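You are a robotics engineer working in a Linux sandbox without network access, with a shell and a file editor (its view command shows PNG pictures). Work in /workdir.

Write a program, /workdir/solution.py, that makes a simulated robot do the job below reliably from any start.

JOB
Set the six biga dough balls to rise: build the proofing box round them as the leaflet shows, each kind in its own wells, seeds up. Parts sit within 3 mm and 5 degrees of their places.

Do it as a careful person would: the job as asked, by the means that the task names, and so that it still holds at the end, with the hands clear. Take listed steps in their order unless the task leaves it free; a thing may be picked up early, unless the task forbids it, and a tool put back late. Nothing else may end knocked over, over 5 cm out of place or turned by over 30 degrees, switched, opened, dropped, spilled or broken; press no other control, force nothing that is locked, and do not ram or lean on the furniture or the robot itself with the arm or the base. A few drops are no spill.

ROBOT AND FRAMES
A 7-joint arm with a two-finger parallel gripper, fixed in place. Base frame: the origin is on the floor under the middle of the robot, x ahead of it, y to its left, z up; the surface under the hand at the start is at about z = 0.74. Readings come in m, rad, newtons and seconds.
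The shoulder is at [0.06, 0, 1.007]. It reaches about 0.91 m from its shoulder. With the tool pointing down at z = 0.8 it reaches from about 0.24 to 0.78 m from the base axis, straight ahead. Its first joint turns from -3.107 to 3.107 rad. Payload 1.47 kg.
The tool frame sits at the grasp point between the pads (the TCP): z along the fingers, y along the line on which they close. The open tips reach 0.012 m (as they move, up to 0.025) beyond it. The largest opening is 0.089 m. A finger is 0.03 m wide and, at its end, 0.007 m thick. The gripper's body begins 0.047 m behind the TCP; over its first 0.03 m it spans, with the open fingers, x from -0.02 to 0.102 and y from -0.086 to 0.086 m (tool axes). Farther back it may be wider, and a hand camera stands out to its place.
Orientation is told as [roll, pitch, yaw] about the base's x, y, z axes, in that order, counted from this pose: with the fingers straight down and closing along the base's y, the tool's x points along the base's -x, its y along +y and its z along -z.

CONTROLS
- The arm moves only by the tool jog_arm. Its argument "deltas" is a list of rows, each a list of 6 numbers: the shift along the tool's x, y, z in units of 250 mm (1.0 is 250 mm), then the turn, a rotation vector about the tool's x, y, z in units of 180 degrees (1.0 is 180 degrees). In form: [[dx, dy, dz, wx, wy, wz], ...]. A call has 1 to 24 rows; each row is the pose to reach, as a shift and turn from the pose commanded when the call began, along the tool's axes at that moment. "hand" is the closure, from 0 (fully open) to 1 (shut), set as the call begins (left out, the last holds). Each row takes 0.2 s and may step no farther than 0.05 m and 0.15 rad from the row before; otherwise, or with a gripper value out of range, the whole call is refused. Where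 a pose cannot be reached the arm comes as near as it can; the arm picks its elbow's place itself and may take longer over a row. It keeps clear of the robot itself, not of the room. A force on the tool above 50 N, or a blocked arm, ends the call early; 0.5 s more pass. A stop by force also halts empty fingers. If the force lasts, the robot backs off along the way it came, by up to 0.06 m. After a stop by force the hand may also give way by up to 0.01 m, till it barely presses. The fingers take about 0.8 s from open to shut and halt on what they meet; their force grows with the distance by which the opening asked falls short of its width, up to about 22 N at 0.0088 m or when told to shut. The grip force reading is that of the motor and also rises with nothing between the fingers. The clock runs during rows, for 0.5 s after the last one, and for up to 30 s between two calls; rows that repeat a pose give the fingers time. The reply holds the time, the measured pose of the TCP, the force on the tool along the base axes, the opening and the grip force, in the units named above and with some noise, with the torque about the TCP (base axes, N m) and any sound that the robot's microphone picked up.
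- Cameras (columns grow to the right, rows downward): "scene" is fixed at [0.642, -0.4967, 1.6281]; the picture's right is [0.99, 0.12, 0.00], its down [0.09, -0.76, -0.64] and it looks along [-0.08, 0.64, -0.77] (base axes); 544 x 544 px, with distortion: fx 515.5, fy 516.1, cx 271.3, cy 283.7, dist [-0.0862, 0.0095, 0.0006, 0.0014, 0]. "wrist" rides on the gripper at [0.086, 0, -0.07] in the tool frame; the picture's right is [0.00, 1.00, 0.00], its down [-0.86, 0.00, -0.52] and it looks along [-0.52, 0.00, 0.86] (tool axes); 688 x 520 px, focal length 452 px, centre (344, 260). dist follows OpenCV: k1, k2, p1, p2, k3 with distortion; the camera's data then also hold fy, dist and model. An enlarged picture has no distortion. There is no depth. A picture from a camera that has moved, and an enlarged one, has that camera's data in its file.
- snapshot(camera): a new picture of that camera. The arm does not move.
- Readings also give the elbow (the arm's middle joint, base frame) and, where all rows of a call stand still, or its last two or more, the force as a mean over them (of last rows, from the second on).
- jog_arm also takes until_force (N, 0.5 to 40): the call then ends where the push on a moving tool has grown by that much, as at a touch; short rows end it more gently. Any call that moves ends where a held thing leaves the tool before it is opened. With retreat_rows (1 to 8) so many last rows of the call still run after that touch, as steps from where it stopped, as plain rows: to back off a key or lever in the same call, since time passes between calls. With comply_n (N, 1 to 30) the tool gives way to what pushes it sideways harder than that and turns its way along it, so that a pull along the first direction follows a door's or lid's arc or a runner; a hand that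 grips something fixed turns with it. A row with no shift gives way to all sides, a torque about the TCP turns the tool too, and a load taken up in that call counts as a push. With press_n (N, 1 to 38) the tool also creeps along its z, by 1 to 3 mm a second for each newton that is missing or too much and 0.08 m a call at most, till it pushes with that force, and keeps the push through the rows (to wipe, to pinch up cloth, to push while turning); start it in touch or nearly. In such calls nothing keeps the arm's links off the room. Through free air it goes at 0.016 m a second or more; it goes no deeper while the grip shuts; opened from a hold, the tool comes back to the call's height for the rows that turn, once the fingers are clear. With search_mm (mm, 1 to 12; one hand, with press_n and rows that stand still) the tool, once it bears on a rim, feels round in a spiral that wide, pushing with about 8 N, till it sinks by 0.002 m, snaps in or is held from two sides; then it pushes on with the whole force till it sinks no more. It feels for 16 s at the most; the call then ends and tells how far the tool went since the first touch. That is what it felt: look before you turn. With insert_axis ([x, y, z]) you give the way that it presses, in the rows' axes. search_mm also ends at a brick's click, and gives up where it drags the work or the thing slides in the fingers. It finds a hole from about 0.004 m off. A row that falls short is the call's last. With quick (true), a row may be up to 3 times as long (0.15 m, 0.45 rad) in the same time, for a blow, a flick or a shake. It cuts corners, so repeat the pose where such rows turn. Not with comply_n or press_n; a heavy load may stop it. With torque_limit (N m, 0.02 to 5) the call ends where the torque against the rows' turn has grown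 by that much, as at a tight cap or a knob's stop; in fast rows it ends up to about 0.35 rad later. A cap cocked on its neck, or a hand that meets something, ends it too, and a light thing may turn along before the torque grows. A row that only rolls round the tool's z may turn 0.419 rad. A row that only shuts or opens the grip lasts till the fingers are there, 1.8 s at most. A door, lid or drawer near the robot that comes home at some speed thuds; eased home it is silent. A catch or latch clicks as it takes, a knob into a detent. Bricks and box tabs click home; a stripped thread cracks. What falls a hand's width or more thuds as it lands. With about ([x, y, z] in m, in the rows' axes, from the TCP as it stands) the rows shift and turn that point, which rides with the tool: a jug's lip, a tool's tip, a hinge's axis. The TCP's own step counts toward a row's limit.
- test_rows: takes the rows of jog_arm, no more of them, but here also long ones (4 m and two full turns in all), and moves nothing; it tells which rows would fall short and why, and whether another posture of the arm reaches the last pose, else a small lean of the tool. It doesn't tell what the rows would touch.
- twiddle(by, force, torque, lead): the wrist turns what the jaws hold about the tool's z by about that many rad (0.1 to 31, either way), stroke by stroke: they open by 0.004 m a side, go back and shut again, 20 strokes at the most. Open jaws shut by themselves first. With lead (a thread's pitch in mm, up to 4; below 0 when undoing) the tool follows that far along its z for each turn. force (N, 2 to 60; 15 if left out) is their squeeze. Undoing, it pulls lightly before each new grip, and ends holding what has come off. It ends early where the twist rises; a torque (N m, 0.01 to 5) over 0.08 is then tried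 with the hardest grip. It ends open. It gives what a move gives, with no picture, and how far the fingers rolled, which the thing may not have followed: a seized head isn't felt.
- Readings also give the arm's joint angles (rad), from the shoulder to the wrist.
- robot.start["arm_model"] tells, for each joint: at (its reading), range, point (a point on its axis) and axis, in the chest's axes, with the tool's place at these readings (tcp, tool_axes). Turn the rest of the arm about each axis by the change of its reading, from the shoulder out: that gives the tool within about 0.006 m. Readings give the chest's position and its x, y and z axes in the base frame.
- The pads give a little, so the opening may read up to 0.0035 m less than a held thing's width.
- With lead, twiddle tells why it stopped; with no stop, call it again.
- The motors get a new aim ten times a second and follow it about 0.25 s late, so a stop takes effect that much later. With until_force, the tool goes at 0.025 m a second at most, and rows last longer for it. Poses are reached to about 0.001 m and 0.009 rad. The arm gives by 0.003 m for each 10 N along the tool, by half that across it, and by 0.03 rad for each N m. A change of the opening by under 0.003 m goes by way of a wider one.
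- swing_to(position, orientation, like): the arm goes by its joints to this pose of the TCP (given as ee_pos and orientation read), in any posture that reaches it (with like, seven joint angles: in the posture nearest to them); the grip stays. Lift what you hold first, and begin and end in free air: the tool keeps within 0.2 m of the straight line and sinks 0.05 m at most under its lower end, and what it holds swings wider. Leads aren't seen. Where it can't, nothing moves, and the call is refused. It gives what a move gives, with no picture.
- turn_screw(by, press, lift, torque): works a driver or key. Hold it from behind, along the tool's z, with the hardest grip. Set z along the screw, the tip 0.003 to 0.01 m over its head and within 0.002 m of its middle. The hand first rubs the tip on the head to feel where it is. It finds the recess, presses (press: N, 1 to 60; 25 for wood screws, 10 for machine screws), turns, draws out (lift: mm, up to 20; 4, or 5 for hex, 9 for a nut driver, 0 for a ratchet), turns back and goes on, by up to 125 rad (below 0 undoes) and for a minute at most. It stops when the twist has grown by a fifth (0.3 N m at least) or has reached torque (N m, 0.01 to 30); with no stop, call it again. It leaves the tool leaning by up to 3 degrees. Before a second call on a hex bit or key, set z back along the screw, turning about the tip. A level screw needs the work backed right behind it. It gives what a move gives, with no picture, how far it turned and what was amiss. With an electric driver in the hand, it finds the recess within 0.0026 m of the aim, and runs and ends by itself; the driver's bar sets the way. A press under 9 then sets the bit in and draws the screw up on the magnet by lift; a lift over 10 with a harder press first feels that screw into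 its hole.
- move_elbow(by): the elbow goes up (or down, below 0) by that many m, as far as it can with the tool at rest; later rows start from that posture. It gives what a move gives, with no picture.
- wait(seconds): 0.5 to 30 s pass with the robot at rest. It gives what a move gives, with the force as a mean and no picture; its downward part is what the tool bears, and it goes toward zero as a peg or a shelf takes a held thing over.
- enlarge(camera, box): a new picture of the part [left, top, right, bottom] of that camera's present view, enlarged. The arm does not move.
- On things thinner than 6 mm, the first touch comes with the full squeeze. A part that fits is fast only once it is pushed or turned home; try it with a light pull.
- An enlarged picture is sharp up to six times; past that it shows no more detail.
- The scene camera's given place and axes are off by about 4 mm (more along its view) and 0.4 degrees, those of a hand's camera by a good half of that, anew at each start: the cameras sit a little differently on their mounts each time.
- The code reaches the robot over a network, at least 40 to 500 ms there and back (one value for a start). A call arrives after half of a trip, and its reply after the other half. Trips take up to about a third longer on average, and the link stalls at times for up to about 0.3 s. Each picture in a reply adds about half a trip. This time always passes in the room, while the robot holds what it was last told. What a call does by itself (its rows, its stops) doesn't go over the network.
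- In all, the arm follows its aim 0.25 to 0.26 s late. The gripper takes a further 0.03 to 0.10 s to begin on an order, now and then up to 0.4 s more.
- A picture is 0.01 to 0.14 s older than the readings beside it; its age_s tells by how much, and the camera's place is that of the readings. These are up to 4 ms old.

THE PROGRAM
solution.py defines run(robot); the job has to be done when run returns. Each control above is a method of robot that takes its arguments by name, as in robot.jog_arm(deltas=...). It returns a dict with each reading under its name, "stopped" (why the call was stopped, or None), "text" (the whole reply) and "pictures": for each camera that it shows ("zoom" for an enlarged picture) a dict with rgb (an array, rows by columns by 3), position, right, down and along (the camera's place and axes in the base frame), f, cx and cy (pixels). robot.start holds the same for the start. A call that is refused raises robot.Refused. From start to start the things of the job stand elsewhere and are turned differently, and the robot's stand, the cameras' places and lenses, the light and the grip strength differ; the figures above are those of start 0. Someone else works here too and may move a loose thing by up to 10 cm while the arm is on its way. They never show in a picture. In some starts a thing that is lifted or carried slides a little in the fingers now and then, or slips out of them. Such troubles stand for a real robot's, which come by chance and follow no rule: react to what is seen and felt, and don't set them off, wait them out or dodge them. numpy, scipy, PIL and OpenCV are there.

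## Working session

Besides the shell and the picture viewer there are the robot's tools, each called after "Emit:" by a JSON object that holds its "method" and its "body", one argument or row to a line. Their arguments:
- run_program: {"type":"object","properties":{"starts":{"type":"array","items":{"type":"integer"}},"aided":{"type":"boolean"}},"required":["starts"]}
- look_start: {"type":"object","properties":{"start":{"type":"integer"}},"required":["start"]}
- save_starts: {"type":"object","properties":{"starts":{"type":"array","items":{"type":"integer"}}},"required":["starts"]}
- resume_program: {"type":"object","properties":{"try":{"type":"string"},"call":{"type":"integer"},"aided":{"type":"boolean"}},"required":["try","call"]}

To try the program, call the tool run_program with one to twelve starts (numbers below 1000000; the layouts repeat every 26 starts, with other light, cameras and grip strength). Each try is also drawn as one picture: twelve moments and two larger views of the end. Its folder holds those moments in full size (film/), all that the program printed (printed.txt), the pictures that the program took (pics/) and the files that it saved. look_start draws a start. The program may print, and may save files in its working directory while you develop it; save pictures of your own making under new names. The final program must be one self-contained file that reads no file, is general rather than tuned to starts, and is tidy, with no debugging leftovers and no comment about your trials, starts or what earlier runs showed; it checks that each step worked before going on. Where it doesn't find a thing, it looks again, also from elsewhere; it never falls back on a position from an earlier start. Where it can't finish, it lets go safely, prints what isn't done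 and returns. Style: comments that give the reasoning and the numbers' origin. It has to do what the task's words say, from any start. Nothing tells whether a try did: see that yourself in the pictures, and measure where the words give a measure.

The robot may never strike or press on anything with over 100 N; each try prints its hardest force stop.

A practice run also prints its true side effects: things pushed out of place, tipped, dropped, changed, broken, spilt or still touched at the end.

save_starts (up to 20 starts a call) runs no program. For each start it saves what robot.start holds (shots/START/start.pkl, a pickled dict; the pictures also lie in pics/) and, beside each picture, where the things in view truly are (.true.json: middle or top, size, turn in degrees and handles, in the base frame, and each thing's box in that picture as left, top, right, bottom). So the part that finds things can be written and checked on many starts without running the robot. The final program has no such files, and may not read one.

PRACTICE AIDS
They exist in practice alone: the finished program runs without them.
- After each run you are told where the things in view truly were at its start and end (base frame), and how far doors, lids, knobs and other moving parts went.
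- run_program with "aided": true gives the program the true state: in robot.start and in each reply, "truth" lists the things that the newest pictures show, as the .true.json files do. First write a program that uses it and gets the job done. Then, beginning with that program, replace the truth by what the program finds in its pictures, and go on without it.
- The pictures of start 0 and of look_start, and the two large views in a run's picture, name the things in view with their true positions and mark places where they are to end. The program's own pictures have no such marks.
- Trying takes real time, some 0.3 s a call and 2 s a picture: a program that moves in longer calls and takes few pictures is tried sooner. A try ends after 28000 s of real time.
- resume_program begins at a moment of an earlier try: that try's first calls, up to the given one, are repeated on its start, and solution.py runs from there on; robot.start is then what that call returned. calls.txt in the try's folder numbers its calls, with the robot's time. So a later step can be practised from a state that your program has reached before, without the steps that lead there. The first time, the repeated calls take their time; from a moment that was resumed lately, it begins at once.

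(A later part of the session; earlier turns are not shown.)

```bash
cd /workdir; cat dev/src/50_vision.py dev/src/55_match.py
```

```text
# --------------------------------------------------------------------------------------
# Pictures, and fitting shapes to them
# --------------------------------------------------------------------------------------

def hand_boxes(gap):
    """The hand as (low corner, high corner) boxes in the tool frame, in m."""
    g, tip = gap / 2 / MM, tip_depth(gap) / MM
    spread = 52 + 34 * gap / FULL_GAP
    boxes = []
    for s in (1, -1):
        boxes += [((-16, 16), (s * g, s * (g + 7.5)), (tip - 41, tip)),             # pad
                  ((-9, 9), (s * g, s * (g + 14.5)), (tip - 41, tip - 8.5)),        # its back
                  ((-14, 14), (s * g, s * (g + 19)), (tip - 56, tip - 40)),         # knuckle
                  ((-10, 10), (s * g, s * (g + 36)), (-60, tip - 52))]              # link
    boxes += [((-10, 10), (-spread, spread), (-95, tip - 59)),                      # outer links
              ((-28, 28), (-53, 53), (-100, -47)), ((-42, 42), (-55, 55), (-290, -100)),
              ((28, 112), (-15, 15), (-128, -66)),                                  # camera
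              ((-56, -28), (-18, 18), (-124, -83))]                                 # rear box
    return np.sort(np.array(boxes, float), axis=2).transpose(0, 2, 1) * MM


class Lens:
    """The correction from a camera's reported pose to its true one, and its colour cast."""

    def __init__(self):
        self.fix, self.cast = np.eye(4), np.zeros(2, np.float32)

    def balance(self, views):
        """Takes the green of the table as the zero of all hues."""
        hues = np.vstack([view.hues[view.free > 0][::7] for view in views])
        self.cast = np.median(hues[(hues < -0.04).all(1)], axis=0)


def blurred(image, sigma):
    return cv2.GaussianBlur(image, (0, 0), sigma)


def despeckled(image, size):
    """The image without its bright specks of up to size pixels."""
    size = int(np.clip(size, 3, 41)) | 1
    return cv2.morphologyEx(image, cv2.MORPH_OPEN,
                            cv2.getStructuringElement(cv2.MORPH_ELLIPSE, (size, size)))


class View:
    """One picture, with the camera's pose and the hand's at that moment."""

    def __init__(self, reading, camera, lens):
        picture = reading["pictures"][camera]
        self.lens, self.tool, self.gap = lens, tool_pose(reading), reading["finger_gap"]
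        self.rgb = blurred(picture["rgb"].astype(np.float32), 0.6)
        # Ratios of colours stay the same in light and shade, hence the logarithm.
        self.log = np.log(self.rgb + 6)
        self.hues = self.log[..., ::2] - self.log[..., 1:2]
        axes = np.column_stack([picture["right"], picture["down"], picture["along"]])
        self.reported = pose(picture["position"], Rotation.from_matrix(axes).as_matrix())
        self.focal = np.array([picture["f"], picture.get("fy", picture["f"])])
        self.centre = np.array([picture["cx"], picture["cy"]]) - 0.5
        self.size = np.array(self.rgb.shape[1::-1])
        self.load = []                      # (shape, pose) of what the hand holds
        self.free = np.ones(self.rgb.shape[:2], np.uint8)
        for low, high in hand_boxes(self.gap)[:8]:
            corners = list(itertools.product(*zip(low - 1.5 * MM, high + 1.5 * MM)))
            pixels, depth = self.project(apply(self.tool, corners))
            if depth.min() > 0:
                cv2.fillConvexPoly(self.free, cv2.convexHull(pixels.astype(np.int32)), 0)

    @property
    def camera(self):
        return self.reported @ self.lens.fix

    @property
    def eye(self):
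        return self.camera[:3, 3]

    def project(self, points):
        local = apply(inverse(self.camera), points)
        depth = local[..., 2]
        return self.centre + self.focal * local[..., :2] / np.maximum(depth, 1e-3)[..., None], depth

    def on_level(self, pixels, z):
        """The points at height z that the pixels show."""
        flat = (np.asarray(pixels, float) - self.centre) / self.focal
        rays = np.concatenate([flat, np.ones_like(flat[..., :1])], -1) @ self.camera[:3, :3].T
        return self.eye + rays * ((z - self.eye[2]) / rays[..., 2:])

    def cover(self, parts):
        """A mask of the pixels that the parts, given as (shape, pose), take up."""
        mask = np.zeros_like(self.free)
        for shape, where in parts:
            for solid in shape.solids:
                pixels, depth = self.project(apply(where, solid.corners))
                if depth.min() > 0.01:
                    cv2.fillConvexPoly(mask, cv2.convexHull(pixels.round().astype(np.int32)), 1)
        return cv2.dilate(mask, np.ones((5, 5), np.uint8))

    def shows(self, points, border=3):
        """Which points lie in the picture and not behind a finger."""
        pixels, depth = self.project(points)
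        good = (depth > 0.02) & ((pixels > border) & (pixels < self.size - 1 - border)).all(-1)
        u, v = pixels[good].round().astype(int).T
        good[good] = self.free[v, u] > 0
        return good


def sample(image, pixels):
    pixels = pixels.astype(np.float32)
    return cv2.remap(image, pixels[..., 0], pixels[..., 1], cv2.INTER_LINEAR,
                     borderMode=cv2.BORDER_REPLICATE)


def visible_edges(view, shape, where, hiding, most=700):
    """The shape's edge points that the view shows; hiding lists (shape, pose) in the way."""
    rows = shape.edges(apply(inverse(where), view.eye))
    rows = rows[view.shows(apply(where, rows[:, 0]))]
    rows = rows[::len(rows) // most + 1]
    for other, place in [*hiding, *view.load]:
        if len(rows):
            back = inverse(place)
            rows = rows[other.entry(apply(back, view.eye), apply(back @ where, rows[:, 0])) > 0.995]
    return rows


def edge_normals(view, where, rows):
    """For each edge point, the direction in the picture that leads outward across it."""
    points = apply(where, rows[:, 0])
    tangent, outward = (view.project(points + 1e-4 * rows[:, k] @ where[:3, :3].T)[0]
                        - view.project(points)[0] for k in (1, 2))
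    normal = unit(tangent)[:, ::-1] * (1, -1)
    return normal * np.where(np.sum(normal * outward, 1) < 0, -1, 1)[:, None]


def find_edges(view, where, rows, window):
    """Looks across each expected edge, within window pixels, for the steepest step.

    Returns the pixels found, the outward normals and the steps' strengths (0 for none)."""
    pixels, normal = view.project(apply(where, rows[:, 0]))[0], edge_normals(view, where, rows)
    tangent = normal[:, ::-1] * (1, -1)
    offsets = np.arange(-window - 1, window + 1.01, 0.5)
    across = pixels[:, None] + offsets[:, None] * normal[:, None]
    profile = sum(sample(view.rgb, across + k * tangent[:, None]) for k in (-1.2, 0, 1.2)) / 3
    fall = profile[:, :-2] - profile[:, 2:]
    fall = np.where(rows[:, 3].any(1, keepdims=True), np.sum(fall * rows[:, 3:], 2),
                    np.linalg.norm(fall, axis=2))
    left, middle, right = fall[:, :-2], fall[:, 1:-1], fall[:, 2:]
    offsets = offsets[2:-2]
    peaks = np.where((middle >= left) & (middle > right), np.maximum(middle, 0), 0)
    best = np.argmax(peaks * np.exp(-0.7 * (offsets / window) ** 2), axis=1)
    index = np.arange(len(rows)), best
    bend = np.minimum(left[index] - 2 * middle[index] + right[index], -1e-6)
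    found = offsets[best] + 0.5 * np.clip(0.5 * (left[index] - right[index]) / bend, -0.5, 0.5)
    return pixels + found[:, None] * normal, normal, peaks[index]


WEAKEST_EDGE = 2.5                        # grey levels per pixel; the grain stays below it

# A pose matched to pictures. support tells from 0 to 1 how well all its edges were found,
# firm the same for those that most surely tell whether it is still there.
Fit = namedtuple("Fit", "where support firm")


def fit(shape, where, views, slack, reach, hiding=(), frame=None, lens_slack=(0,) * 6):
    """Moves a shape until its edges lie on those in the views, first looking reach (m) far.

    slack holds how far it may be from the first guess, as three shifts (m) and three turns
    (rad) along the axes of frame; a 0 holds that direction. With lens_slack the camera's
    mounting is fitted too."""
    frame = pose(where[:3, 3]) if frame is None else frame
    slack = np.r_[slack, lens_slack]
    free, lens = slack > 0, views[0].lens
    first, first_fix, state = where, lens.fix, np.zeros(12)
    for number, share in enumerate((1, 0.7, 0.45, 0.25, 0, 0)):
        if number % 2 == 0:
            edges = [visible_edges(view, shape, where, hiding) for view in views]
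        matches, strength, window = [], [], []
        for view, rows in zip(views, edges):
            if len(rows):
                # Errors count in pixels, or in the shape's own roughness where that is more.
                scale = view.focal[0] / np.median(view.project(apply(where, rows[:, 0]))[1])
                least = max(1.0, shape.rough * scale)
                wide = max(share * reach * scale, 2 * least)
                pixels, normal, step = find_edges(view, where, rows, wide)
                matches.append((view, rows[:, 0], pixels, normal / least))
                strength, window = np.r_[strength, step], np.r_[window, [wide / least] * len(rows)]
        if not matches:
            lens.fix = first_fix
            return Fit(first, 0, 0)
        weight = (strength > WEAKEST_EDGE) * np.minimum(strength / (np.median(strength) + 1), 1)
        for cut in (window, window * 0.7, np.maximum(window * 0.5, 1.2)):
            errors, jacobians = [], []
            for view, local, pixels, normal in matches:
                points = apply(where, local)
                seen = apply(inverse(view.camera), points)
                errors.append(np.sum(normal * (pixels - view.project(points)[0]), 1))
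                pull = normal * view.focal / seen[:, 2:]
                pull = np.c_[pull, -np.sum(pull * seen[:, :2], 1) / seen[:, 2]]
                in_frame = pull @ view.camera[:3, :3].T @ frame[:3, :3]
                lever = apply(inverse(frame), points) - state[:3]
                jacobians.append(np.c_[in_frame, np.cross(lever, in_frame),
                                       -pull, -np.cross(seen, pull)])
            error, jacobian = np.concatenate(errors), np.vstack(jacobians)[:, free]
            # Neighbouring edge points share their errors, so each counts for little.
            w = 0.3 * weight * np.maximum(1 - (error / cut) ** 2, 0) ** 2
            prior = 1 / slack[free] ** 2
            state[free] += np.linalg.solve(jacobian.T @ (w[:, None] * jacobian) + np.diag(prior),
                                           jacobian.T @ (w * error) - prior * state[free])
            where = frame @ pose(state[:3], turn(state[3:6])) @ inverse(frame) @ first
            lens.fix = first_fix @ pose(state[6:9], turn(state[9:]))
    # A part that has slid along its length still matches its long edges, so both sorts of
    # edge must be found, and in the newest view, unless that hides them.
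    found = (np.abs(error) < 1.2) & (weight > 0)
    newest, lengthwise = found[len(found) - len(edges[-1]):], np.abs(edges[-1][:, 1, 0]) > 0.7
    firm = min((newest[sort].sum() + 2) / (sort.sum() + 2) for sort in (lengthwise, ~lengthwise))
    return Fit(where, found.sum() / max(len(found), 100), firm)


SEED_LINE = 14 * MM                       # the seeds reach down to about a ball's widest part


def ball_share(hues, inside, outside):
    """For each pixel, from 0 to 1, how much commoner its hue is inside a ball than outside."""
    bins = np.clip(hues / 0.015 + 64, 0, 127).astype(int) @ (128, 1)

    def frequency(mask):
        counts = np.bincount(bins[mask], minlength=128 * 128).reshape(128, 128)
        return blurred(counts / max(mask.sum(), 1), 1.5).ravel() + 1e-5

    return np.float32(frequency(inside) / (frequency(inside) + frequency(outside)))[bins]


def outline_scores(view, shape, where, shifts, hiding, width, by_hue):
    """For each shift of a shape, how well its edges stand out in the view (0 to 1), and the
    share of them that can be seen. Colours are compared width (m) either side of an edge."""
    rows = visible_edges(view, shape, where, hiding, most=110)
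    if len(rows) < 12:
        return np.zeros((2, len(shifts)))
    pixels, depth = view.project(apply(where, rows[:, 0]) + shifts[:, None])
    scale = view.focal[0] / np.median(depth)
    across = max(width * scale, 1.0)
    normal = edge_normals(view, where, rows) * across
    # Only the part of the picture that is needed gets filtered.
    low = np.clip(pixels.min((0, 1)) - 10 * MM * scale, 0, view.size - 8).astype(int)
    high = np.clip(pixels.max((0, 1)) + 10 * MM * scale, 8, view.size).astype(int)
    part, at = np.s_[low[1]:high[1], low[0]:high[0]], pixels - low

    def step(picture):
        picture = blurred(picture, 0.5 * across)
        return sample(picture, at - normal) - sample(picture, at + normal)

    def contrast(picture):
        change = step(picture)
        grey = change.mean(2, keepdims=True)
        size = np.sqrt(np.square(grey[..., 0]) + 4 * np.square(change - grey).sum(2))
        return size / (size + 0.1)          # a faint edge counts nearly as much as a sharp one

    score = contrast(view.log[part])
    if shape is BALL:
        # Seeds make edges everywhere, so the seeded part is judged without its specks.
        plain = despeckled(view.log[part], SPECK * scale)
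        score = np.where(rows[:, 0, 2] > SEED_LINE, contrast(plain), score)
        if by_hue:
            free, span = view.free[part] > 0, np.abs(shifts).max()
            middle = view.project(apply(where, BALL.middle))[0] - low
            radius = np.hypot(*(np.indices(free.shape)[::-1] - middle[:, None, None])) / scale
            share = ball_share(view.hues[part], free & (radius < max(20 * MM - span, 10 * MM)),
                               free & (np.abs(radius - 33.5 * MM - span / 2) < 6.5 * MM))
            score = 0.3 * score + 0.7 * step(share)
        else:
            # Specks beyond the outline show that it is in the wrong place.
            specks = blurred(np.minimum((view.log[part] - plain).mean(2), 0.3), MM * scale)
            score -= 2 * sample(specks, at + unit(normal) * 3 * MM * scale)
    seen = sample(view.free, pixels) * ((pixels > 2) & (pixels < view.size - 3)).all(2)
    return np.array([(score * seen).sum(1) / np.maximum(seen.sum(1), 0.7 * len(rows)),
                     np.full(len(shifts), min(len(rows) / 60, 1))])


def search(shape, where, views, spans, hiding=(), axes=np.eye(3), finest=0.5 * MM, by_hue=False):
    """Tries all shifts within spans (m, along axes), first on a coarse grid, then on finer
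    ones round the best. Unlike fit, this cannot be caught by a wrong edge nearby.

    by_hue is for a ball seen against the pan, whose rings and gleams make edges too."""
    spans, step = np.array(spans, float), max(max(spans) / 8, 2 * MM)
    while True:
        steps = [step * np.arange(-n, n + 1) for n in np.floor(spans / step + 0.5)]
        shifts = np.stack(np.meshgrid(*steps), -1).reshape(-1, 3) @ axes.T
        score, share = np.stack([outline_scores(view, shape, where, shifts, hiding,
                                                max(0.6 * step, MM), by_hue) for view in views], 1)
        mean = (score * share).sum(0) / np.maximum(share.sum(0), 1)
        best = np.argmax(mean)
        where = shifted(where, shifts[best])
        if step <= finest:
            return Fit(where, mean[best], score[-1, best])
        spans, step = np.minimum(spans, step), step / 2


def in_box(where):
    """Whether a pose lies higher than the board, and so on the box's base or above it."""
    return where[2, 3] > TABLE + (PLATE_TOP - 1.5) * MM


def locate_ball(where, views, spans, hiding):
    """A ball's size tells its distance only to a few millimetres. So where it is found
    near the height of the table or the board, it is taken to stand on that."""
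    found = search(BALL, where, views, spans, hiding, by_hue=in_box(where))
    for z in (TABLE, TABLE + BOARD.box[1, 2]):
        if abs(found.where[2, 3] - z) < 4 * MM:
            return search(BALL, at_height(found.where, z), views, (4 * MM, 4 * MM, 0), hiding)
    return found
```

```bash
cd /workdir; cat dev/src/60_kinds.py dev/src/65_find.py
```

```text
# --------------------------------------------------------------------------------------
# Kinds of things, and how each is held
# --------------------------------------------------------------------------------------

class Grip:
    """A way to hold a part: the tool's pose in the part's frame, and the width held.

    The pads' middle line runs through point, and the tips end that far beyond it (mm).
    A hand that leans outward reaches farther, so a light part may be taken with the pads
    askew by some degrees; it turns flat to them as it comes free."""

    def __init__(self, point, beyond, width, yaw, pitch=0, roll=0, askew=0, cost=0.0):
        axes = tool_axes(yaw * DEG, pitch * DEG) @ turn((roll * DEG, 0, 0))
        self.width, self.cost = width * MM, cost + bool(askew) + abs(askew) / 10
        depth = beyond * MM - tip_depth(self.width)
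        self.tool = pose(np.array(point) * MM + depth * axes[:, 2], axes)
        pivot = pose((0, 0, -depth))
        self.taking = self.tool @ pivot @ pose(axes=turn((askew * DEG, 0, 0))) @ inverse(pivot)


def end_grips(offset, z, beyonds, width, askews=(0,)):
    """Grips across a long part, so far from its middle that the camera sees one end."""
    return [Grip((-s * offset, 0, z), beyond, width, 90 - 90 * s, pitch, askew=askew,
                 cost=0.2 * (beyonds[0] - beyond) + abs(pitch) / 6)
            for s in (1, -1) for beyond in beyonds for pitch in (0, 18, -18) for askew in askews]


ASKEW = (0, 5, -5, 9, -9, 13, -13, 17, -17, 21, -21)

# Tints as ranges of log(red / green) and log(blue / green), both less the table's, and of
# how speckled the surface is. Measured on the parts, with a margin.
SPECK = 5.5 * MM            # the size of the dough's specks between the seeds
ANY = (-9, 9)
GREEN = ((-0.09, 0.08), (-0.1, 0.1), ANY)
PALE = ((0.09, 0.23), (0.11, 0.3), ANY)
STEELY = ((0.03, 0.23), (0.05, 0.33), ANY)      # steel also mirrors some of the table
WOODEN = ((0.24, 0.55), (-0.4, 0.03), ANY)
FLOURY = ((0.1, 0.5), (-0.3, 0.27), ANY)
BRICK_RED = ((0.57, 1), (-0.35, 0), ANY)
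SKY_BLUE = ((-0.5, -0.08), (0.15, 0.55), ANY)
DOUGHY = ((0.1, 0.24), (0.02, 0.22), (-9, 0.04))
BLUE_SEEDS = ((0.09, 0.25), (0.11, 0.36), (0.07, 9))
BROWN_SEEDS = ((0.27, 0.65), (-0.18, 0.15), (0.07, 9))


class Kind:
    """What is known of a kind of thing; lengths are given in mm.

    count   how many there are
    face    the height at which its tint shows from above
    turns   how many turns about its z leave it the same
    entry   how deep it goes into its seat
    doubt   how far a picture may misjudge its distance when it is held
    levels  the heights over the table at which it may stand
    floor   the height at which it comes to lie if it falls into the box
    The slacks tell how far a picture may correct its pose at rest and in the hand (mm, mrad)."""

    def __init__(self, name, count, shape, tint, face, grips=(), turns=2, entry=0, doubt=0.7,
                 levels=(0,), floor=None, rest_slack=(8, 8, 1, 2, 2, 80),
                 hand_slack=(4, 0.7, 3, 8, 60, 8)):
        self.name, self.count, self.shape, self.grips = name, count, shape, grips
        self.tint, self.face, self.entry, self.doubt = tint, face * MM, entry * MM, doubt * MM
        self.levels, self.floor = TABLE + np.array(levels) * MM, floor and TABLE + floor * MM
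        self.turns = [level(0, 0, 0, 2 * np.pi * k / turns) for k in range(turns)]
        self.rest_slack, self.hand_slack = np.array(rest_slack) * MM, np.array(hand_slack) * MM

    def proof(self, where):
        """The support that tells it from look-alikes."""
        if self.shape is BALL:
            return 0.29 if in_box(where) else 0.53      # poppy seeds have nearly the pan's hue
        return 0.6 if self.shape is THERMOMETER else 0.45      # so small a shape fits much by chance


class Thing:
    def __init__(self, kind):
        self.kind, self.where = kind, np.eye(4)
        self.home = self.where              # where it last stood on the table
        self.lost = True                    # where is not to be trusted
        self.host = self.seat = None        # the thing that it has been set in, and its place there

    def rides_on(self, other):
        return self.host is not None and (self.host is other or self.host.rides_on(other))

    @property
    def cloud(self):
        return apply(self.where, self.kind.shape.cloud)


def ball_kind(name, tint):
    grips = [Grip((0, 0, z), 3, 48, yaw, pitch, roll, cost=cost) for yaw in range(0, 360, 15)
             for pitch in (0, 12, 24, 30, 36, 45, -12, -24)
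             for z, roll, cost in ((12, 0, 0), (16, 0, 0.3), (18.5, 0, 1), (18.5, 11, 1.3), (18.5, -11, 1.3))]
    return Kind(f"{name} dough ball", 2, BALL, tint, 26, grips, turns=24, levels=(6,), floor=48,
                rest_slack=(8, 8, 8, 0, 0, 0))


def thermometer_grips():
    """The head is held by its rim, leaning so that the camera sees the stem from the side.

    Where the head lies flat, on the block or on its face, only the pads' lower corners reach
    down to the rim. Held by its faces it cannot go into the lid, but it can be fetched from
    far out."""
    grips = []
    for yaw in range(0, 360, 15):
        heading = turn(UP * yaw * DEG)
        grips += [Grip((0, 0, 65), beyond, 42, yaw, -lean, cost=(11 - beyond) / 4)
                  for lean in (0, 15, 27, 36, 45, 54, 72, 90, 105, 120) for beyond in (11, 7)]
        for lean in (15, 27, 36, 45, 54):
            # The middle of the tips, with the corner 5 mm past the axis and 2 mm clear.
            out, up = 16 * np.cos(lean * DEG) - 5, 16 * np.sin(lean * DEG) + 2
            grips += [Grip(heading @ (out, 0, 58.5 + up), 0, 42, yaw, -lean, cost=2.5),
                      Grip(heading @ (out, 0, 71.8 - up), 0, 42, yaw, lean - 180, cost=2.5)]
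        for roll, askew in itertools.product((90, -90), (0, 12, -12, 22, -22, 32, -32)):
            grips.append(Grip(heading @ (0, 13 * np.sign(roll), 65), 8, 13, yaw, roll=roll,
                              askew=askew, cost=1))
    return grips


def pane_kind(name, shape):
    """The camera stands 86 mm out from the fingers and has to see the pane's end face. Grips
    nearer to the end, or leaning along the pane, reach farther where the stand is askew."""
    grips = [Grip((s * (from_end - shape.box[1, 0] / MM), 0, 92), 18, 5, 90 - 90 * s, pitch, cost=cost)
             for from_end, pitch, cost in ((72, 0, 0), (48, 0, 0.5), (48, -18, 1)) for s in (1, -1)]
    return Kind(name, 2, shape, SKY_BLUE, 94, grips, entry=98, levels=(8,),
                rest_slack=(8, 8, 1, 20, 4, 80))


K_BASE = Kind("proofing box base", 1, BASE, PALE, 20)
K_TILE = Kind("terracotta warming tile", 1, TILE, BRICK_RED, 14, end_grips(0, 11, [7, 4], 54),
              entry=6, floor=22)
K_RAIL = Kind("wooden rail", 2, RAIL, WOODEN, 14, end_grips(24, 14, [4, 2], 14, ASKEW),
              entry=10, floor=24)
K_PAN = Kind("roll pan", 1, PAN, PALE, 20,
             [Grip((x, s * 72, 9), 0, 2, yaw, cost=abs(x) / 30)
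              for x in (0, -25, 25) for s in (1, -1) for yaw in (0, 180)],
             floor=40, hand_slack=(4, 1.5, 3, 60, 40, 15))
FLOURED = ball_kind("floured", DOUGHY)
POPPY = ball_kind("poppy seed", BLUE_SEEDS)
FLAX = ball_kind("flax seed", BROWN_SEEDS)
K_LONG = pane_kind("long side pane", LONG_PANE)
K_SHORT = pane_kind("short side pane", SHORT_PANE)
PANES = (K_LONG, K_SHORT)
K_LID = Kind("proofing box lid", 1, LID, SKY_BLUE, 13,
             [Grip((0, 0, 28), 10.5 - abs(pitch) / 6, 34.4, yaw, pitch,
                   cost=0.3 * (yaw % 180 == 0) + abs(pitch) / 10)
              for yaw in range(0, 360, 90) for pitch in (0, 18, -18)],
             entry=8, floor=116, hand_slack=(4, 1, 3, 20, 60, 60))
K_THERMOMETER = Kind("dial thermometer", 1, THERMOMETER, STEELY, 68, thermometer_grips(),
                     turns=24, entry=58.5, doubt=3, levels=(-47, 6.5), floor=76,
                     rest_slack=(8, 8, 4, 150, 150, 150), hand_slack=(4, 1, 4, 40, 150, 40))
K_RACK = Kind("pane stand", 1, RACK, WOODEN, 28)
K_BLOCK = Kind("thermometer block", 1, BLOCK, WOODEN, 45, turns=4)
K_BOARD = Kind("floured board", 1, BOARD, FLOURY, 12)
K_LEAFLET = Kind("leaflet", 1, LEAFLET, PALE, 10, turns=1)

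# The order in which things are looked for: those found first rule out look-alikes.
KINDS = (K_BASE, K_PAN, K_LID, K_TILE, K_LEAFLET, K_LONG, K_SHORT, K_RACK, K_RAIL,
         POPPY, FLAX, FLOURED, K_BOARD, K_BLOCK, K_THERMOMETER)


# --------------------------------------------------------------------------------------
# Finding things
# --------------------------------------------------------------------------------------

CELL = 4 * MM               # the grid of the maps that show the table from above


def likeness(view, tint, scale):
    """From 0 to 1, how well each pixel fits a tint; scale is in pixels per metre."""
    hues, specks = view.hues - view.lens.cast, 0
    if tint[2] != ANY:
        grey = view.log[..., 1]
        specks = blurred(np.minimum(grey - despeckled(grey, SPECK * scale), 0.3), 3 * MM * scale)
        hues = blurred(hues, 2 * MM * scale)
    return np.prod([np.clip(np.minimum(value - low, high - value) / 0.04 + 0.5, 0, 1)
                    * np.ones_like(view.free, np.float32)
                    for value, (low, high) in zip((hues[..., 0], hues[..., 1], specks), tint)], 0)


class Overhead:
    """A part of the table as seen from straight above, pieced together from views."""

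    def __init__(self, views, outline):
        """outline holds points on the table; things are looked for within their hull."""
        self.views, self.corner = views, outline.min(0) - 0.1
        self.size = tuple(int(side / CELL) for side in outline.max(0) + 0.1 - self.corner)
        self.within = self.region(outline)

    def region(self, outline):
        mask = np.zeros(self.size[::-1], np.uint8)
        return cv2.fillConvexPoly(mask, cv2.convexHull(self.cells(outline)), 1)

    def cells(self, points):
        return ((points[..., :2] - self.corner) / CELL).round().astype(np.int32)

    def place(self, column, row):
        return self.corner + CELL * np.array([column, row]).T

    def bare_table(self):
        """Points at which the views show the table's green; stray green elsewhere is left out."""
        green = cv2.erode(np.uint8(self.map(GREEN, TABLE) > 0.2), np.ones((3, 3), np.uint8))
        _, patch = cv2.connectedComponents(cv2.dilate(green, np.ones((21, 21), np.uint8)))
        if not green.any():
            raise Trouble("the table is not seen")
        return self.place(*np.nonzero(green & (patch == np.bincount(patch[green > 0]).argmax()))[::-1])

    def map(self, tint, z, known=()):
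        """+0.5 where the views show the tint at height z, -0.5 where not, 0 where unseen.

        Pixels that show a known thing count against the tint, but only a little, as that
        thing may be hiding the one looked for."""
        total = 0
        cells = np.array([[CELL, 0, self.corner[0]], [0, CELL, self.corner[1]], [0, 0, z], [0, 0, 1]])
        for view in self.views:
            taken = view.cover([*known, *view.load])
            match = likeness(view, tint, view.focal[0] / (view.eye[2] - z)) * (1 - taken) - 0.5
            weight = view.free * (1 - np.float32(0.8) * taken)
            lens = np.vstack([np.c_[np.diag(view.focal), view.centre], (0, 0, 1)])
            total += cv2.warpPerspective(np.dstack([match * weight, weight]).astype(np.float32),
                                         lens @ inverse(view.camera)[:3] @ cells, self.size,
                                         flags=cv2.INTER_LINEAR | cv2.WARP_INVERSE_MAP)
        return total[..., 0] / np.maximum(total[..., 1], 0.2)

    def sightings(self, kind, z, known, most, within):
        """(score, pose) where the kind's footprint has its tint and the surroundings do not."""
        tinted = self.map(kind.tint, z + kind.face, known)
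        radius = np.hypot(*kind.shape.corners.T[:2]).max()
        half = int(radius / CELL) + 5
        yaws = np.arange(0, 2 * np.pi / len(kind.turns), max(2 * CELL / radius, 4 * DEG))
        scores = []
        for yaw in yaws:
            inside = np.zeros((2 * half + 1,) * 2, np.uint8)
            for solid in kind.shape.solids:
                flat = apply(level(0, 0, 0, yaw), solid.corners)[:, :2] / CELL + half
                cv2.fillConvexPoly(inside, cv2.convexHull((16 * flat).astype(np.int32)), 1, shift=4)
            around = cv2.dilate(inside, np.ones((7, 7), np.uint8)) - inside
            if kind is K_THERMOMETER:       # lying down, its head fills only the middle
                inside = cv2.erode(inside, np.ones((5, 5), np.uint8))
            kernel = np.float32(inside / inside.sum() - around / around.sum())
            scores.append(cv2.filter2D(tinted, -1, kernel, borderType=cv2.BORDER_CONSTANT))
        best, which, found = np.max(scores, 0) * within, np.argmax(scores, 0), []
        while len(found) < most and best.max() > 0.1:
            row, column = np.unravel_index(best.argmax(), best.shape)
            found.append((best.max(), level(*self.place(column, row), z, yaws[which[row, column]])))
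            span = np.maximum(0.9 * kind.shape.box[1, :2], 0.02)
            spent = apply(found[-1][1], [(*span * c, 0) for c in CORNERS])
            cv2.fillConvexPoly(best, self.cells(spent), 0)
        return found

    def identify(self, kind, known, count, riders=(), box=None):
        """The poses of up to count things of a kind, the surest first.

        known lists the (shape, pose) of other things, riders those of what sits in this one,
        in its own frame. With box, the base's pose, it is also looked for in the box."""
        carrier = {BALL: BOARD, THERMOMETER: BLOCK}.get(kind.shape)
        areas = [(z, self.within, [p for p in known if p[0] is not carrier]) for z in kind.levels]
        if box is not None and kind.floor:
            areas.append((kind.floor, self.region(apply(box, BASE.corners)),
                          [p for p in known if p[0] is kind.shape]))
        spare = 10 if kind is FLOURED else 2        # flour and steel have the same tint
        matches = []
        for z, within, masks in areas:
            for tinted, where in self.sightings(kind, z, masks, count + spare, within):
                hiding = known + [(shape, where @ seat) for shape, seat in riders]
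                matches.append((tinted, pin_down(kind, where, self.views, hiding)))
        found = []
        for tinted, match in sorted(matches, key=lambda m: -m[0] - 2 * m[1].support):
            note("   cand", kind.name, tinted, match.support, match.where[:3, 3] / MM)
            if match.support > kind.proof(match.where) \
                    and all(distance(match.where, w) > 0.03 for w in found):
                found.append(match.where)
        return found[:count]


def thermometer_rests(x, y, z=TABLE):
    """The ways in which the thermometer can lie on a surface with its head over a point: on
    its rim and its stem's tip, on its rim alone, and on its face."""
    for tilt, height, headings in ((72, 22, 24), (90, 21, 24), (180, 6.5, 1)):
        for k in range(headings):
            axes = turn(UP * 2 * np.pi * k / headings) @ turn((0, tilt * DEG, 0))
            yield pose(np.array([x, y, z + height * MM]) - axes @ THERMOMETER_HEAD, axes)


def locate_thermometer(where, views, hiding):
    """The height of its head tells whether it lies on the table or the lid, or stands in its block."""
    x, y, z = apply(where, THERMOMETER_HEAD)
    rests = thermometer_rests(x, y, TABLE if z < TABLE + 0.1 else TABLE + LID_TOP * MM)
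    if 0.05 < z - TABLE < 0.1:
        rests, hiding = [level(x, y, TABLE + 6.5 * MM)], hiding + [(BLOCK, level(x, y, TABLE))]
    tried = [search(THERMOMETER, rest, views[-3:], (14 * MM, 14 * MM, 0), hiding, finest=2 * MM)
             for rest in rests]
    fits = [fit(THERMOMETER, t.where, views, (0.003, 0.003, 0.002, 0.04, 0.04, 0.15), 3 * MM,
                hiding, pose(apply(t.where, THERMOMETER_HEAD)))
            for t in sorted(tried, key=lambda t: -t.support)[:6]]
    return max(fits, key=lambda f: f.support)


def pin_down(kind, where, views, hiding):
    """Matches a kind's edges to the views, from a sighting that may be a centimetre off."""
    views = [view for view in views if view.shows(apply(where, kind.shape.corners)).mean() > 0.2]
    if not views:
        return Fit(where, 0, 0)
    if kind.shape is BALL:
        return locate_ball(where, views, (14 * MM, 14 * MM, 6 * MM), hiding)
    if kind is K_THERMOMETER:
        return locate_thermometer(where, views, hiding)
    # What has fallen into the box may lie across its ridges.
    slack = kind.rest_slack * (2, 2, 1, 1, 1, 1) + in_box(where) * np.array([0, 0, 5, 100, 100, 0]) * MM
    for reach in (12 * MM, 8 * MM, 4 * MM)[::1 if in_box(where) else 2]:
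        found = fit(kind.shape, where, views, slack, reach, hiding, level(*where[:3, 3], yaw_of(where)))
        where = found.where
    return found
```

```bash
cd /workdir; cat dev/src/70_cell.py dev/src/75_watch.py
```

```text
# --------------------------------------------------------------------------------------
# Getting about without touching anything
# --------------------------------------------------------------------------------------

CAMERA_AT = np.array([0.086, 0, -0.07])    # the hand's camera in the tool frame
CAMERA_LEAN = 31.1 * DEG                   # between its line of sight and the fingers
OVERHEAD = 15 * MM                         # room kept over the tallest part on the way


def looking_at(target, reach, yaw, pitch=CAMERA_LEAN):
    """The tool's pose that puts target in the middle of the picture."""
    axes = tool_axes(yaw, pitch)
    sight = axes @ np.array([-np.sin(CAMERA_LEAN), 0, np.cos(CAMERA_LEAN)])
    return pose(np.asarray(target) - reach * sight - axes @ CAMERA_AT, axes)


def backed(tool, by):
    return shifted(tool, -by * tool[:3, 2])


def lean_of(tool):
    return np.arccos(np.clip(-tool[2, 2], -1, 1))


def box_corners(boxes):
    pick = np.array(list(itertools.product((0, 1), repeat=3)))
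    return boxes[:, pick, (0, 1, 2)].reshape(-1, 3)


def box_distance(points, boxes):
    """The least distance between any point and any box."""
    outside = np.maximum(boxes[:, :1] - points, points - boxes[:, 1:])
    return np.sqrt(np.square(np.maximum(outside, 0)).sum(2).min(initial=1.0))


class Cell:
    """The arm, its camera, and what is known to stand on the table."""

    def __init__(self, robot):
        self.robot, self.arm, self.lens = robot, Arm(robot), Lens()
        self.things = [Thing(kind) for kind in KINDS for _ in range(kind.count)]
        self.held = self.in_hand = None     # the thing held, and its pose in the tool frame
        self.table = np.zeros((0, 2))       # points at which the table has been seen bare
        self.walls = np.zeros((0, 3))       # each row times (x, y, 1) is the distance from one

    def picture(self):
        view = View({**self.arm.reading, **self.robot.snapshot(camera="wrist")}, "wrist", self.lens)
        if self.held:
            view.load = [(self.held.kind.shape, view.tool @ self.in_hand)]
        return view

    def others(self, thing):
        return [t for t in self.things if t is not thing and t is not self.held]

    def obstacles(self, besides=None, near=None):
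        cloud = np.vstack([np.zeros((0, 3))] + [t.cloud for t in self.others(besides)])
        return cloud if near is None else cloud[np.hypot(*(cloud - near[:3, 3]).T[:2]) < 0.35]

    def from_walls(self, points):
        return (points[:, :2] @ self.walls[:, :2].T + self.walls[:, 2]).min(1, initial=1.0)

    def room(self, tool, gap, cloud, laden=False):
        """How far the hand, and what it holds if laden, is from table, walls and cloud."""
        boxes = hand_boxes(gap)
        corners = apply(tool, box_corners(boxes))
        near = ((cloud > corners.min(0) - 0.03) & (cloud < corners.max(0) + 0.03)).all(1)
        least = min(corners[:, 2].min() - TABLE, self.from_walls(corners).min(),
                    box_distance(apply(inverse(tool), cloud[near]), boxes))
        if laden and self.held:
            shape, where = self.held.kind.shape, tool @ self.in_hand
            least = min(least, self.from_walls(apply(where, shape.corners)).min(),
                        box_distance(apply(inverse(where), cloud), shape.box[None]))
        return least

    def ceiling(self):
        """The height above which there is nothing but the leaflet."""
        tops = [(t.kind.shape.corners @ t.where[2, :3]).max() + t.where[2, 3] for t in self.things
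                if t.kind is not K_LEAFLET and t is not self.held]
        return max(tops + [TABLE + POST_TOP * MM]) + OVERHEAD

    def aloft(self, tool, gap, laden):
        """The pose from which the hand can travel: over a load, or back along the fingers."""
        corners = box_corners(hand_boxes(gap))
        if laden and self.held:
            corners = np.vstack([corners, apply(self.in_hand, self.held.kind.shape.corners)])
        short = max(self.ceiling() - apply(tool, corners)[:, 2].min(), 0)
        aside = np.zeros(2) if laden and self.held else tool[:2, 2] / tool[2, 2]
        way = np.r_[aside / max(np.linalg.norm(aside) / 0.7, 1), 1]
        return self.arm.within_reach(shifted(tool, short * way)) if short else tool

    def goes_straight(self, start, goal):
        """Large parts are carried level and in a line; the joints' own way is surer otherwise."""
        return self.held is not None and max(lean_of(start), lean_of(goal)) < 10 * DEG

    def leg(self, start, goal):
        """Poses on the way from start to goal."""
        first, last = self.arm.posture(start), self.arm.posture(goal)
        if last is None:
            return None
        first = self.arm.joints if first is None else first
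        shares = np.linspace(0, 1, int(np.abs(last - first).max() / 0.15) + 6)[1:-1]
        poses = [self.arm.forward(first + s * (last - first))[0] for s in shares]
        if self.goes_straight(start, goal):
            for s, p in zip(shares, poses):
                p[:3, 3] = start[:3, 3] + s * (goal[:3, 3] - start[:3, 3])
        return poses

    def rise(self):
        up = self.aloft(self.arm.aim, self.arm.gap, True)
        if distance(up, self.arm.aim) > 2 * MM:
            self.arm.move(up, step=0.025)

    def travel(self, goal):
        """Goes to a pose aloft: directly, or by a point higher up and nearer to the robot."""
        self.rise()
        start, cloud = self.arm.aim, self.obstacles()
        (a, _), (b, _) = self.arm.bearing(start[:3, 3]), self.arm.bearing(goal[:3, 3])
        routes = [[goal]] + [[raised(start, up), raised(goal, up), goal] for up in (0.03, 0.07)]
        for radius, up, p in itertools.product((0.45, 0.36), (0.04, 0.12), (goal, start)):
            z = max(start[2, 3], goal[2, 3]) + up
            via = pose(self.arm.pivots[0] * (1, 1, 0) + turn(UP * (a + b) / 2) @ (radius, 0, z),
                       tool_axes(yaw_of(p)))
            routes.append([via, goal])
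        for route in routes:
            legs = [self.leg(*ends) for ends in zip([start] + route, route)]
            if all(leg is not None and all(self.room(p, self.arm.gap, cloud, True) > 10 * MM
                                           for p in leg) for leg in legs):
                for p in route:
                    if self.goes_straight(self.arm.aim, p):
                        self.arm.move(p, spin=self.arm.spin_to(p))
                    else:
                        self.arm.swing(p)
                return
        raise Trouble("no free way for the hand")

    def look_at(self, target, reach, heading=None, pitch=CAMERA_LEAN):
        """Takes a picture of target, as nearly from the wanted side and slant as there is room."""
        arm, cloud = self.arm, self.obstacles()
        self.rise()
        if not self.held and arm.asked_gap < FULL_GAP - 3 * MM:
            arm.set_gap(FULL_GAP)
        heading = yaw_of(arm.aim) if heading is None else heading
        tips = np.arange(-3, 2) * 0.25
        if self.held and self.held.kind.shape.radius > 0.06:
            pitch, tips = 0, (0, 0.12, -0.12)       # a large part would twist out of a tilted hand
        changes = sorted(itertools.product(np.arange(-8, 8) * np.pi / 8, tips),
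                         key=lambda c: abs(c[0]) + 3 * abs(c[1]))
        for turned, tipped in changes:
            tool = looking_at(target, reach, heading + turned, pitch + tipped)
            tool = raised(tool, self.aloft(tool, arm.gap, True)[2, 3] - tool[2, 3])
            if arm.posture(tool) is not None and self.room(tool, arm.gap, cloud, True) > 25 * MM:
                self.travel(tool)
                return self.picture()
        raise Trouble("no place to look from")


# --------------------------------------------------------------------------------------
# Keeping track of where things are
# --------------------------------------------------------------------------------------

HOST_SLACK = (2 * MM, 2 * MM, 0, 0, 0, 0.008)       # for what has been measured well before
WORKSPACE = np.array([(-0.5, -1.1), (1.2, 1.1)])    # a little more than the arm can reach


class Missing(Trouble):
    def __init__(self, thing):
        super().__init__(f"the {thing.kind.name} is not where it was")
        self.thing, thing.lost = thing, True


def upright_frame(p):
    """The same pose of a round thing, spun about its own axis so that its y is level."""
    axis = p[:3, 2]
    return pose(p[:3, 3], turn(UP * np.arctan2(axis[1], axis[0])) @ turn((0, tilt_of(p), 0)))


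def walls_behind(table, robot):
    """The table stands in a corner of the room: walls rise at its far side and its left end."""
    angle = cv2.minAreaRect(np.float32(table))[2] * DEG
    sides = [turn(UP * (angle + k * np.pi / 2))[:2, :2].T for k in range(4)]
    far, left = max(sides, key=lambda s: s[0] @ (table.mean(0) - robot))
    return np.array([(*-side, (table @ side).max()) for side in (far, left)])


class Watcher(Cell):
    def one(self, kind):
        return next(t for t in self.things if t.kind is kind)

    def in_the_way(self, thing):
        return [(t.kind.shape, t.where) for t in self.others(thing) if not t.lost]

    def relocate(self, thing, where):
        """Notes a thing's new pose; what sits in it has come along."""
        for other in self.things:
            if other.rides_on(thing):
                other.where = where @ inverse(thing.where) @ other.where
        thing.where = upright_frame(where) if thing.kind is K_THERMOMETER else where

    def match(self, thing, where, views, reach, slack=None, sure=0.0):
        """Measures a thing near a pose; None if it is not there. sure asks for more support."""
        if slack is None:
            # What sits in its seat has a known height.
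            slack = thing.kind.rest_slack * (1, 1, not thing.host, 1, 1, 1)
        if thing.kind.shape is BALL:
            found = locate_ball(where, views, slack[:3], self.in_the_way(thing))
            return found.where if found.firm > 0.95 * thing.kind.proof(where) + sure / 3 else None
        found = fit(thing.kind.shape, where, views, slack, reach, self.in_the_way(thing),
                    level(*where[:3, 3], yaw_of(where)))
        return found.where if found.support > 0.4 + sure and found.firm > 0.2 + sure else None

    def refit(self, thing, views, reach=6 * MM, slack=None, sure=0.0):
        """Measures a thing anew; if it is not quite where it was, looks round there first."""
        where = self.match(thing, thing.where, views, reach, slack, sure)
        if where is None:
            near = search(thing.kind.shape, thing.where, views[-1:], (0.014, 0.014, 0),
                          self.in_the_way(thing), finest=1 * MM, by_hue=in_box(thing.where))
            where = self.match(thing, near.where, views[-1:], reach, sure=0.2)
        if where is None:
            raise Missing(thing)
        self.relocate(thing, where)

    def survey(self, offset):
        """Pictures from straight above, along two arcs round the robot as far as the table goes.

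        Walls may stand at its edges, so the hand stays well inside the part already seen."""
        arm, views = self.arm, []
        foot = arm.pivots[0] * (1, 1, 0)
        first = arm.bearing(self.robot.start["ee_pos"])[0] + offset
        spots = [foot + turn(UP * (first + 0.38 * k)) @ (radius, 0, TABLE)
                 for k in sorted(range(-7, 8), key=abs) for radius in (0.42, 0.66)]
        open_spots = [0]
        while open_spots:
            spot = spots.pop(open_spots[0])
            try:
                views.append(self.look_at(spot, 0.54, arm.bearing(spot)[0] + np.pi))
            except Trouble:
                if not views:
                    raise
            self.lens.balance(views)
            bare = Overhead(views, WORKSPACE).bare_table()
            self.table = np.unique(np.vstack([self.table, bare]), axis=0)
            sides = ConvexHull(self.table).equations
            open_spots = sorted((k for k, s in enumerate(spots) if (sides @ (*s[:2], 1)).max() < -0.1),
                                key=lambda k: np.linalg.norm(spots[k] - spot))
        self.walls = walls_behind(self.table, foot[:2])
        return views

    def seek(self, views, outline):
        """Looks for the lost things in the views, within an outline on the table."""
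        overhead = Overhead(views, outline)
        for kind in KINDS:
            lost = [t for t in self.things if t.kind is kind and t.lost]
            if not lost:
                continue
            riders = [t for t in self.things if t.rides_on(lost[0])]
            known = [(t.kind.shape, t.where) for t in self.others(None)
                     if not t.lost and t not in riders]
            seats = [(t.kind.shape, inverse(lost[0].where) @ t.where) for t in riders]
            base = self.one(K_BASE)
            box = base.where if not base.lost and distance(lost[0].where, base.where) < 0.25 else None
            for thing, where in zip(lost, overhead.identify(kind, known, len(lost), seats, box)):
                # Of the turns that look alike, the one nearest to how it stood.
                where = min((where @ turned for turned in kind.turns),
                            key=lambda p: abs(wrap(yaw_of(p) - yaw_of(thing.where))))
                self.relocate(thing, where)
                thing.lost, thing.host, thing.seat = False, None, None
                block = self.one(K_BLOCK)
                if kind is K_THERMOMETER and block.lost and tilt_of(where) < 30 * DEG:
                    block.where, block.lost = level(*where[:2, 3], TABLE), False    # hidden by the dial
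                note("FOUND", kind.name, where[:3, 3] / MM, yaw_of(where) / DEG, tilt_of(where) / DEG)

    def lacking(self):
        return [t for t in self.things if t.lost and (t.kind.grips or t.kind is K_BASE)]

    def confirm(self, views):
        """Measures anew all that stands loose; what is in view but not in its place is lost."""
        for thing in self.others(None):
            if not (thing.lost or thing.host):
                found = pin_down(thing.kind, thing.where, views, self.in_the_way(thing))
                if found.support > thing.kind.proof(found.where):
                    self.relocate(thing, found.where)
                elif found.support:
                    note("LOST", thing.kind.name, found.support)
                    thing.lost = True

    def take_stock(self):
        """Looks over the whole table, if need be a second time from other places."""
        views = []
        for offset in (0, 0.19):
            views += self.survey(offset)
            self.confirm(views)
            self.seek(views, self.table)
            if not self.lacking():
                break
        return views

    def look_round(self, point):
        """Looks for lost things near a point. Another worker moves a thing by 0.1 m at most."""
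        near = self.table[np.hypot(*(self.table - point[:2]).T) < 0.25]
        facing, views = self.arm.bearing(point)[0] + np.pi, []
        for side, slant in ((0, 0), (1.3, 20), (-1.3, 20), (np.pi, 10)):
            views.append(self.look_at(point, 0.42, facing + side, CAMERA_LEAN - slant * DEG))
            if len(views) > 1:
                self.seek(views, np.vstack([near, point[:2]]))
                if not self.lacking():
                    return
        self.take_stock()

    def calibrate(self, views):
        """Fits the camera's mounting to the base, seen from all round."""
        base = self.one(K_BASE)
        middle = base.where[:3, 3] + 0.05 * UP
        facing = self.arm.bearing(middle)[0] + np.pi
        close = [self.look_at(middle, 0.33, facing + side, CAMERA_LEAN - slant * DEG)
                 for side, slant in ((-2.2, 15), (-1, 35), (0, 0), (1, 35), (2.2, 15))]
        base.where = level(*base.where[:2, 3], TABLE, yaw_of(base.where))
        for reach in (8 * MM, 3 * MM):
            base.where = fit(BASE, base.where, views + close, (0.01, 0.01, 0.002, 0, 0, 0.05),
                             reach, lens_slack=[0.003] * 3 + [0.006] * 3).where
        if any(self.match(base, base.where, [view], 3 * MM, HOST_SLACK) is None for view in close):
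            self.lens.fix = np.eye(4)
            raise Missing(base)
        for thing in self.others(base):
            if not thing.lost and thing.kind.grips and thing.kind is not K_THERMOMETER:
                found = pin_down(thing.kind, thing.where, views + close, self.in_the_way(thing))
                thing.where = found.where if found.support > 0.45 else thing.where
```

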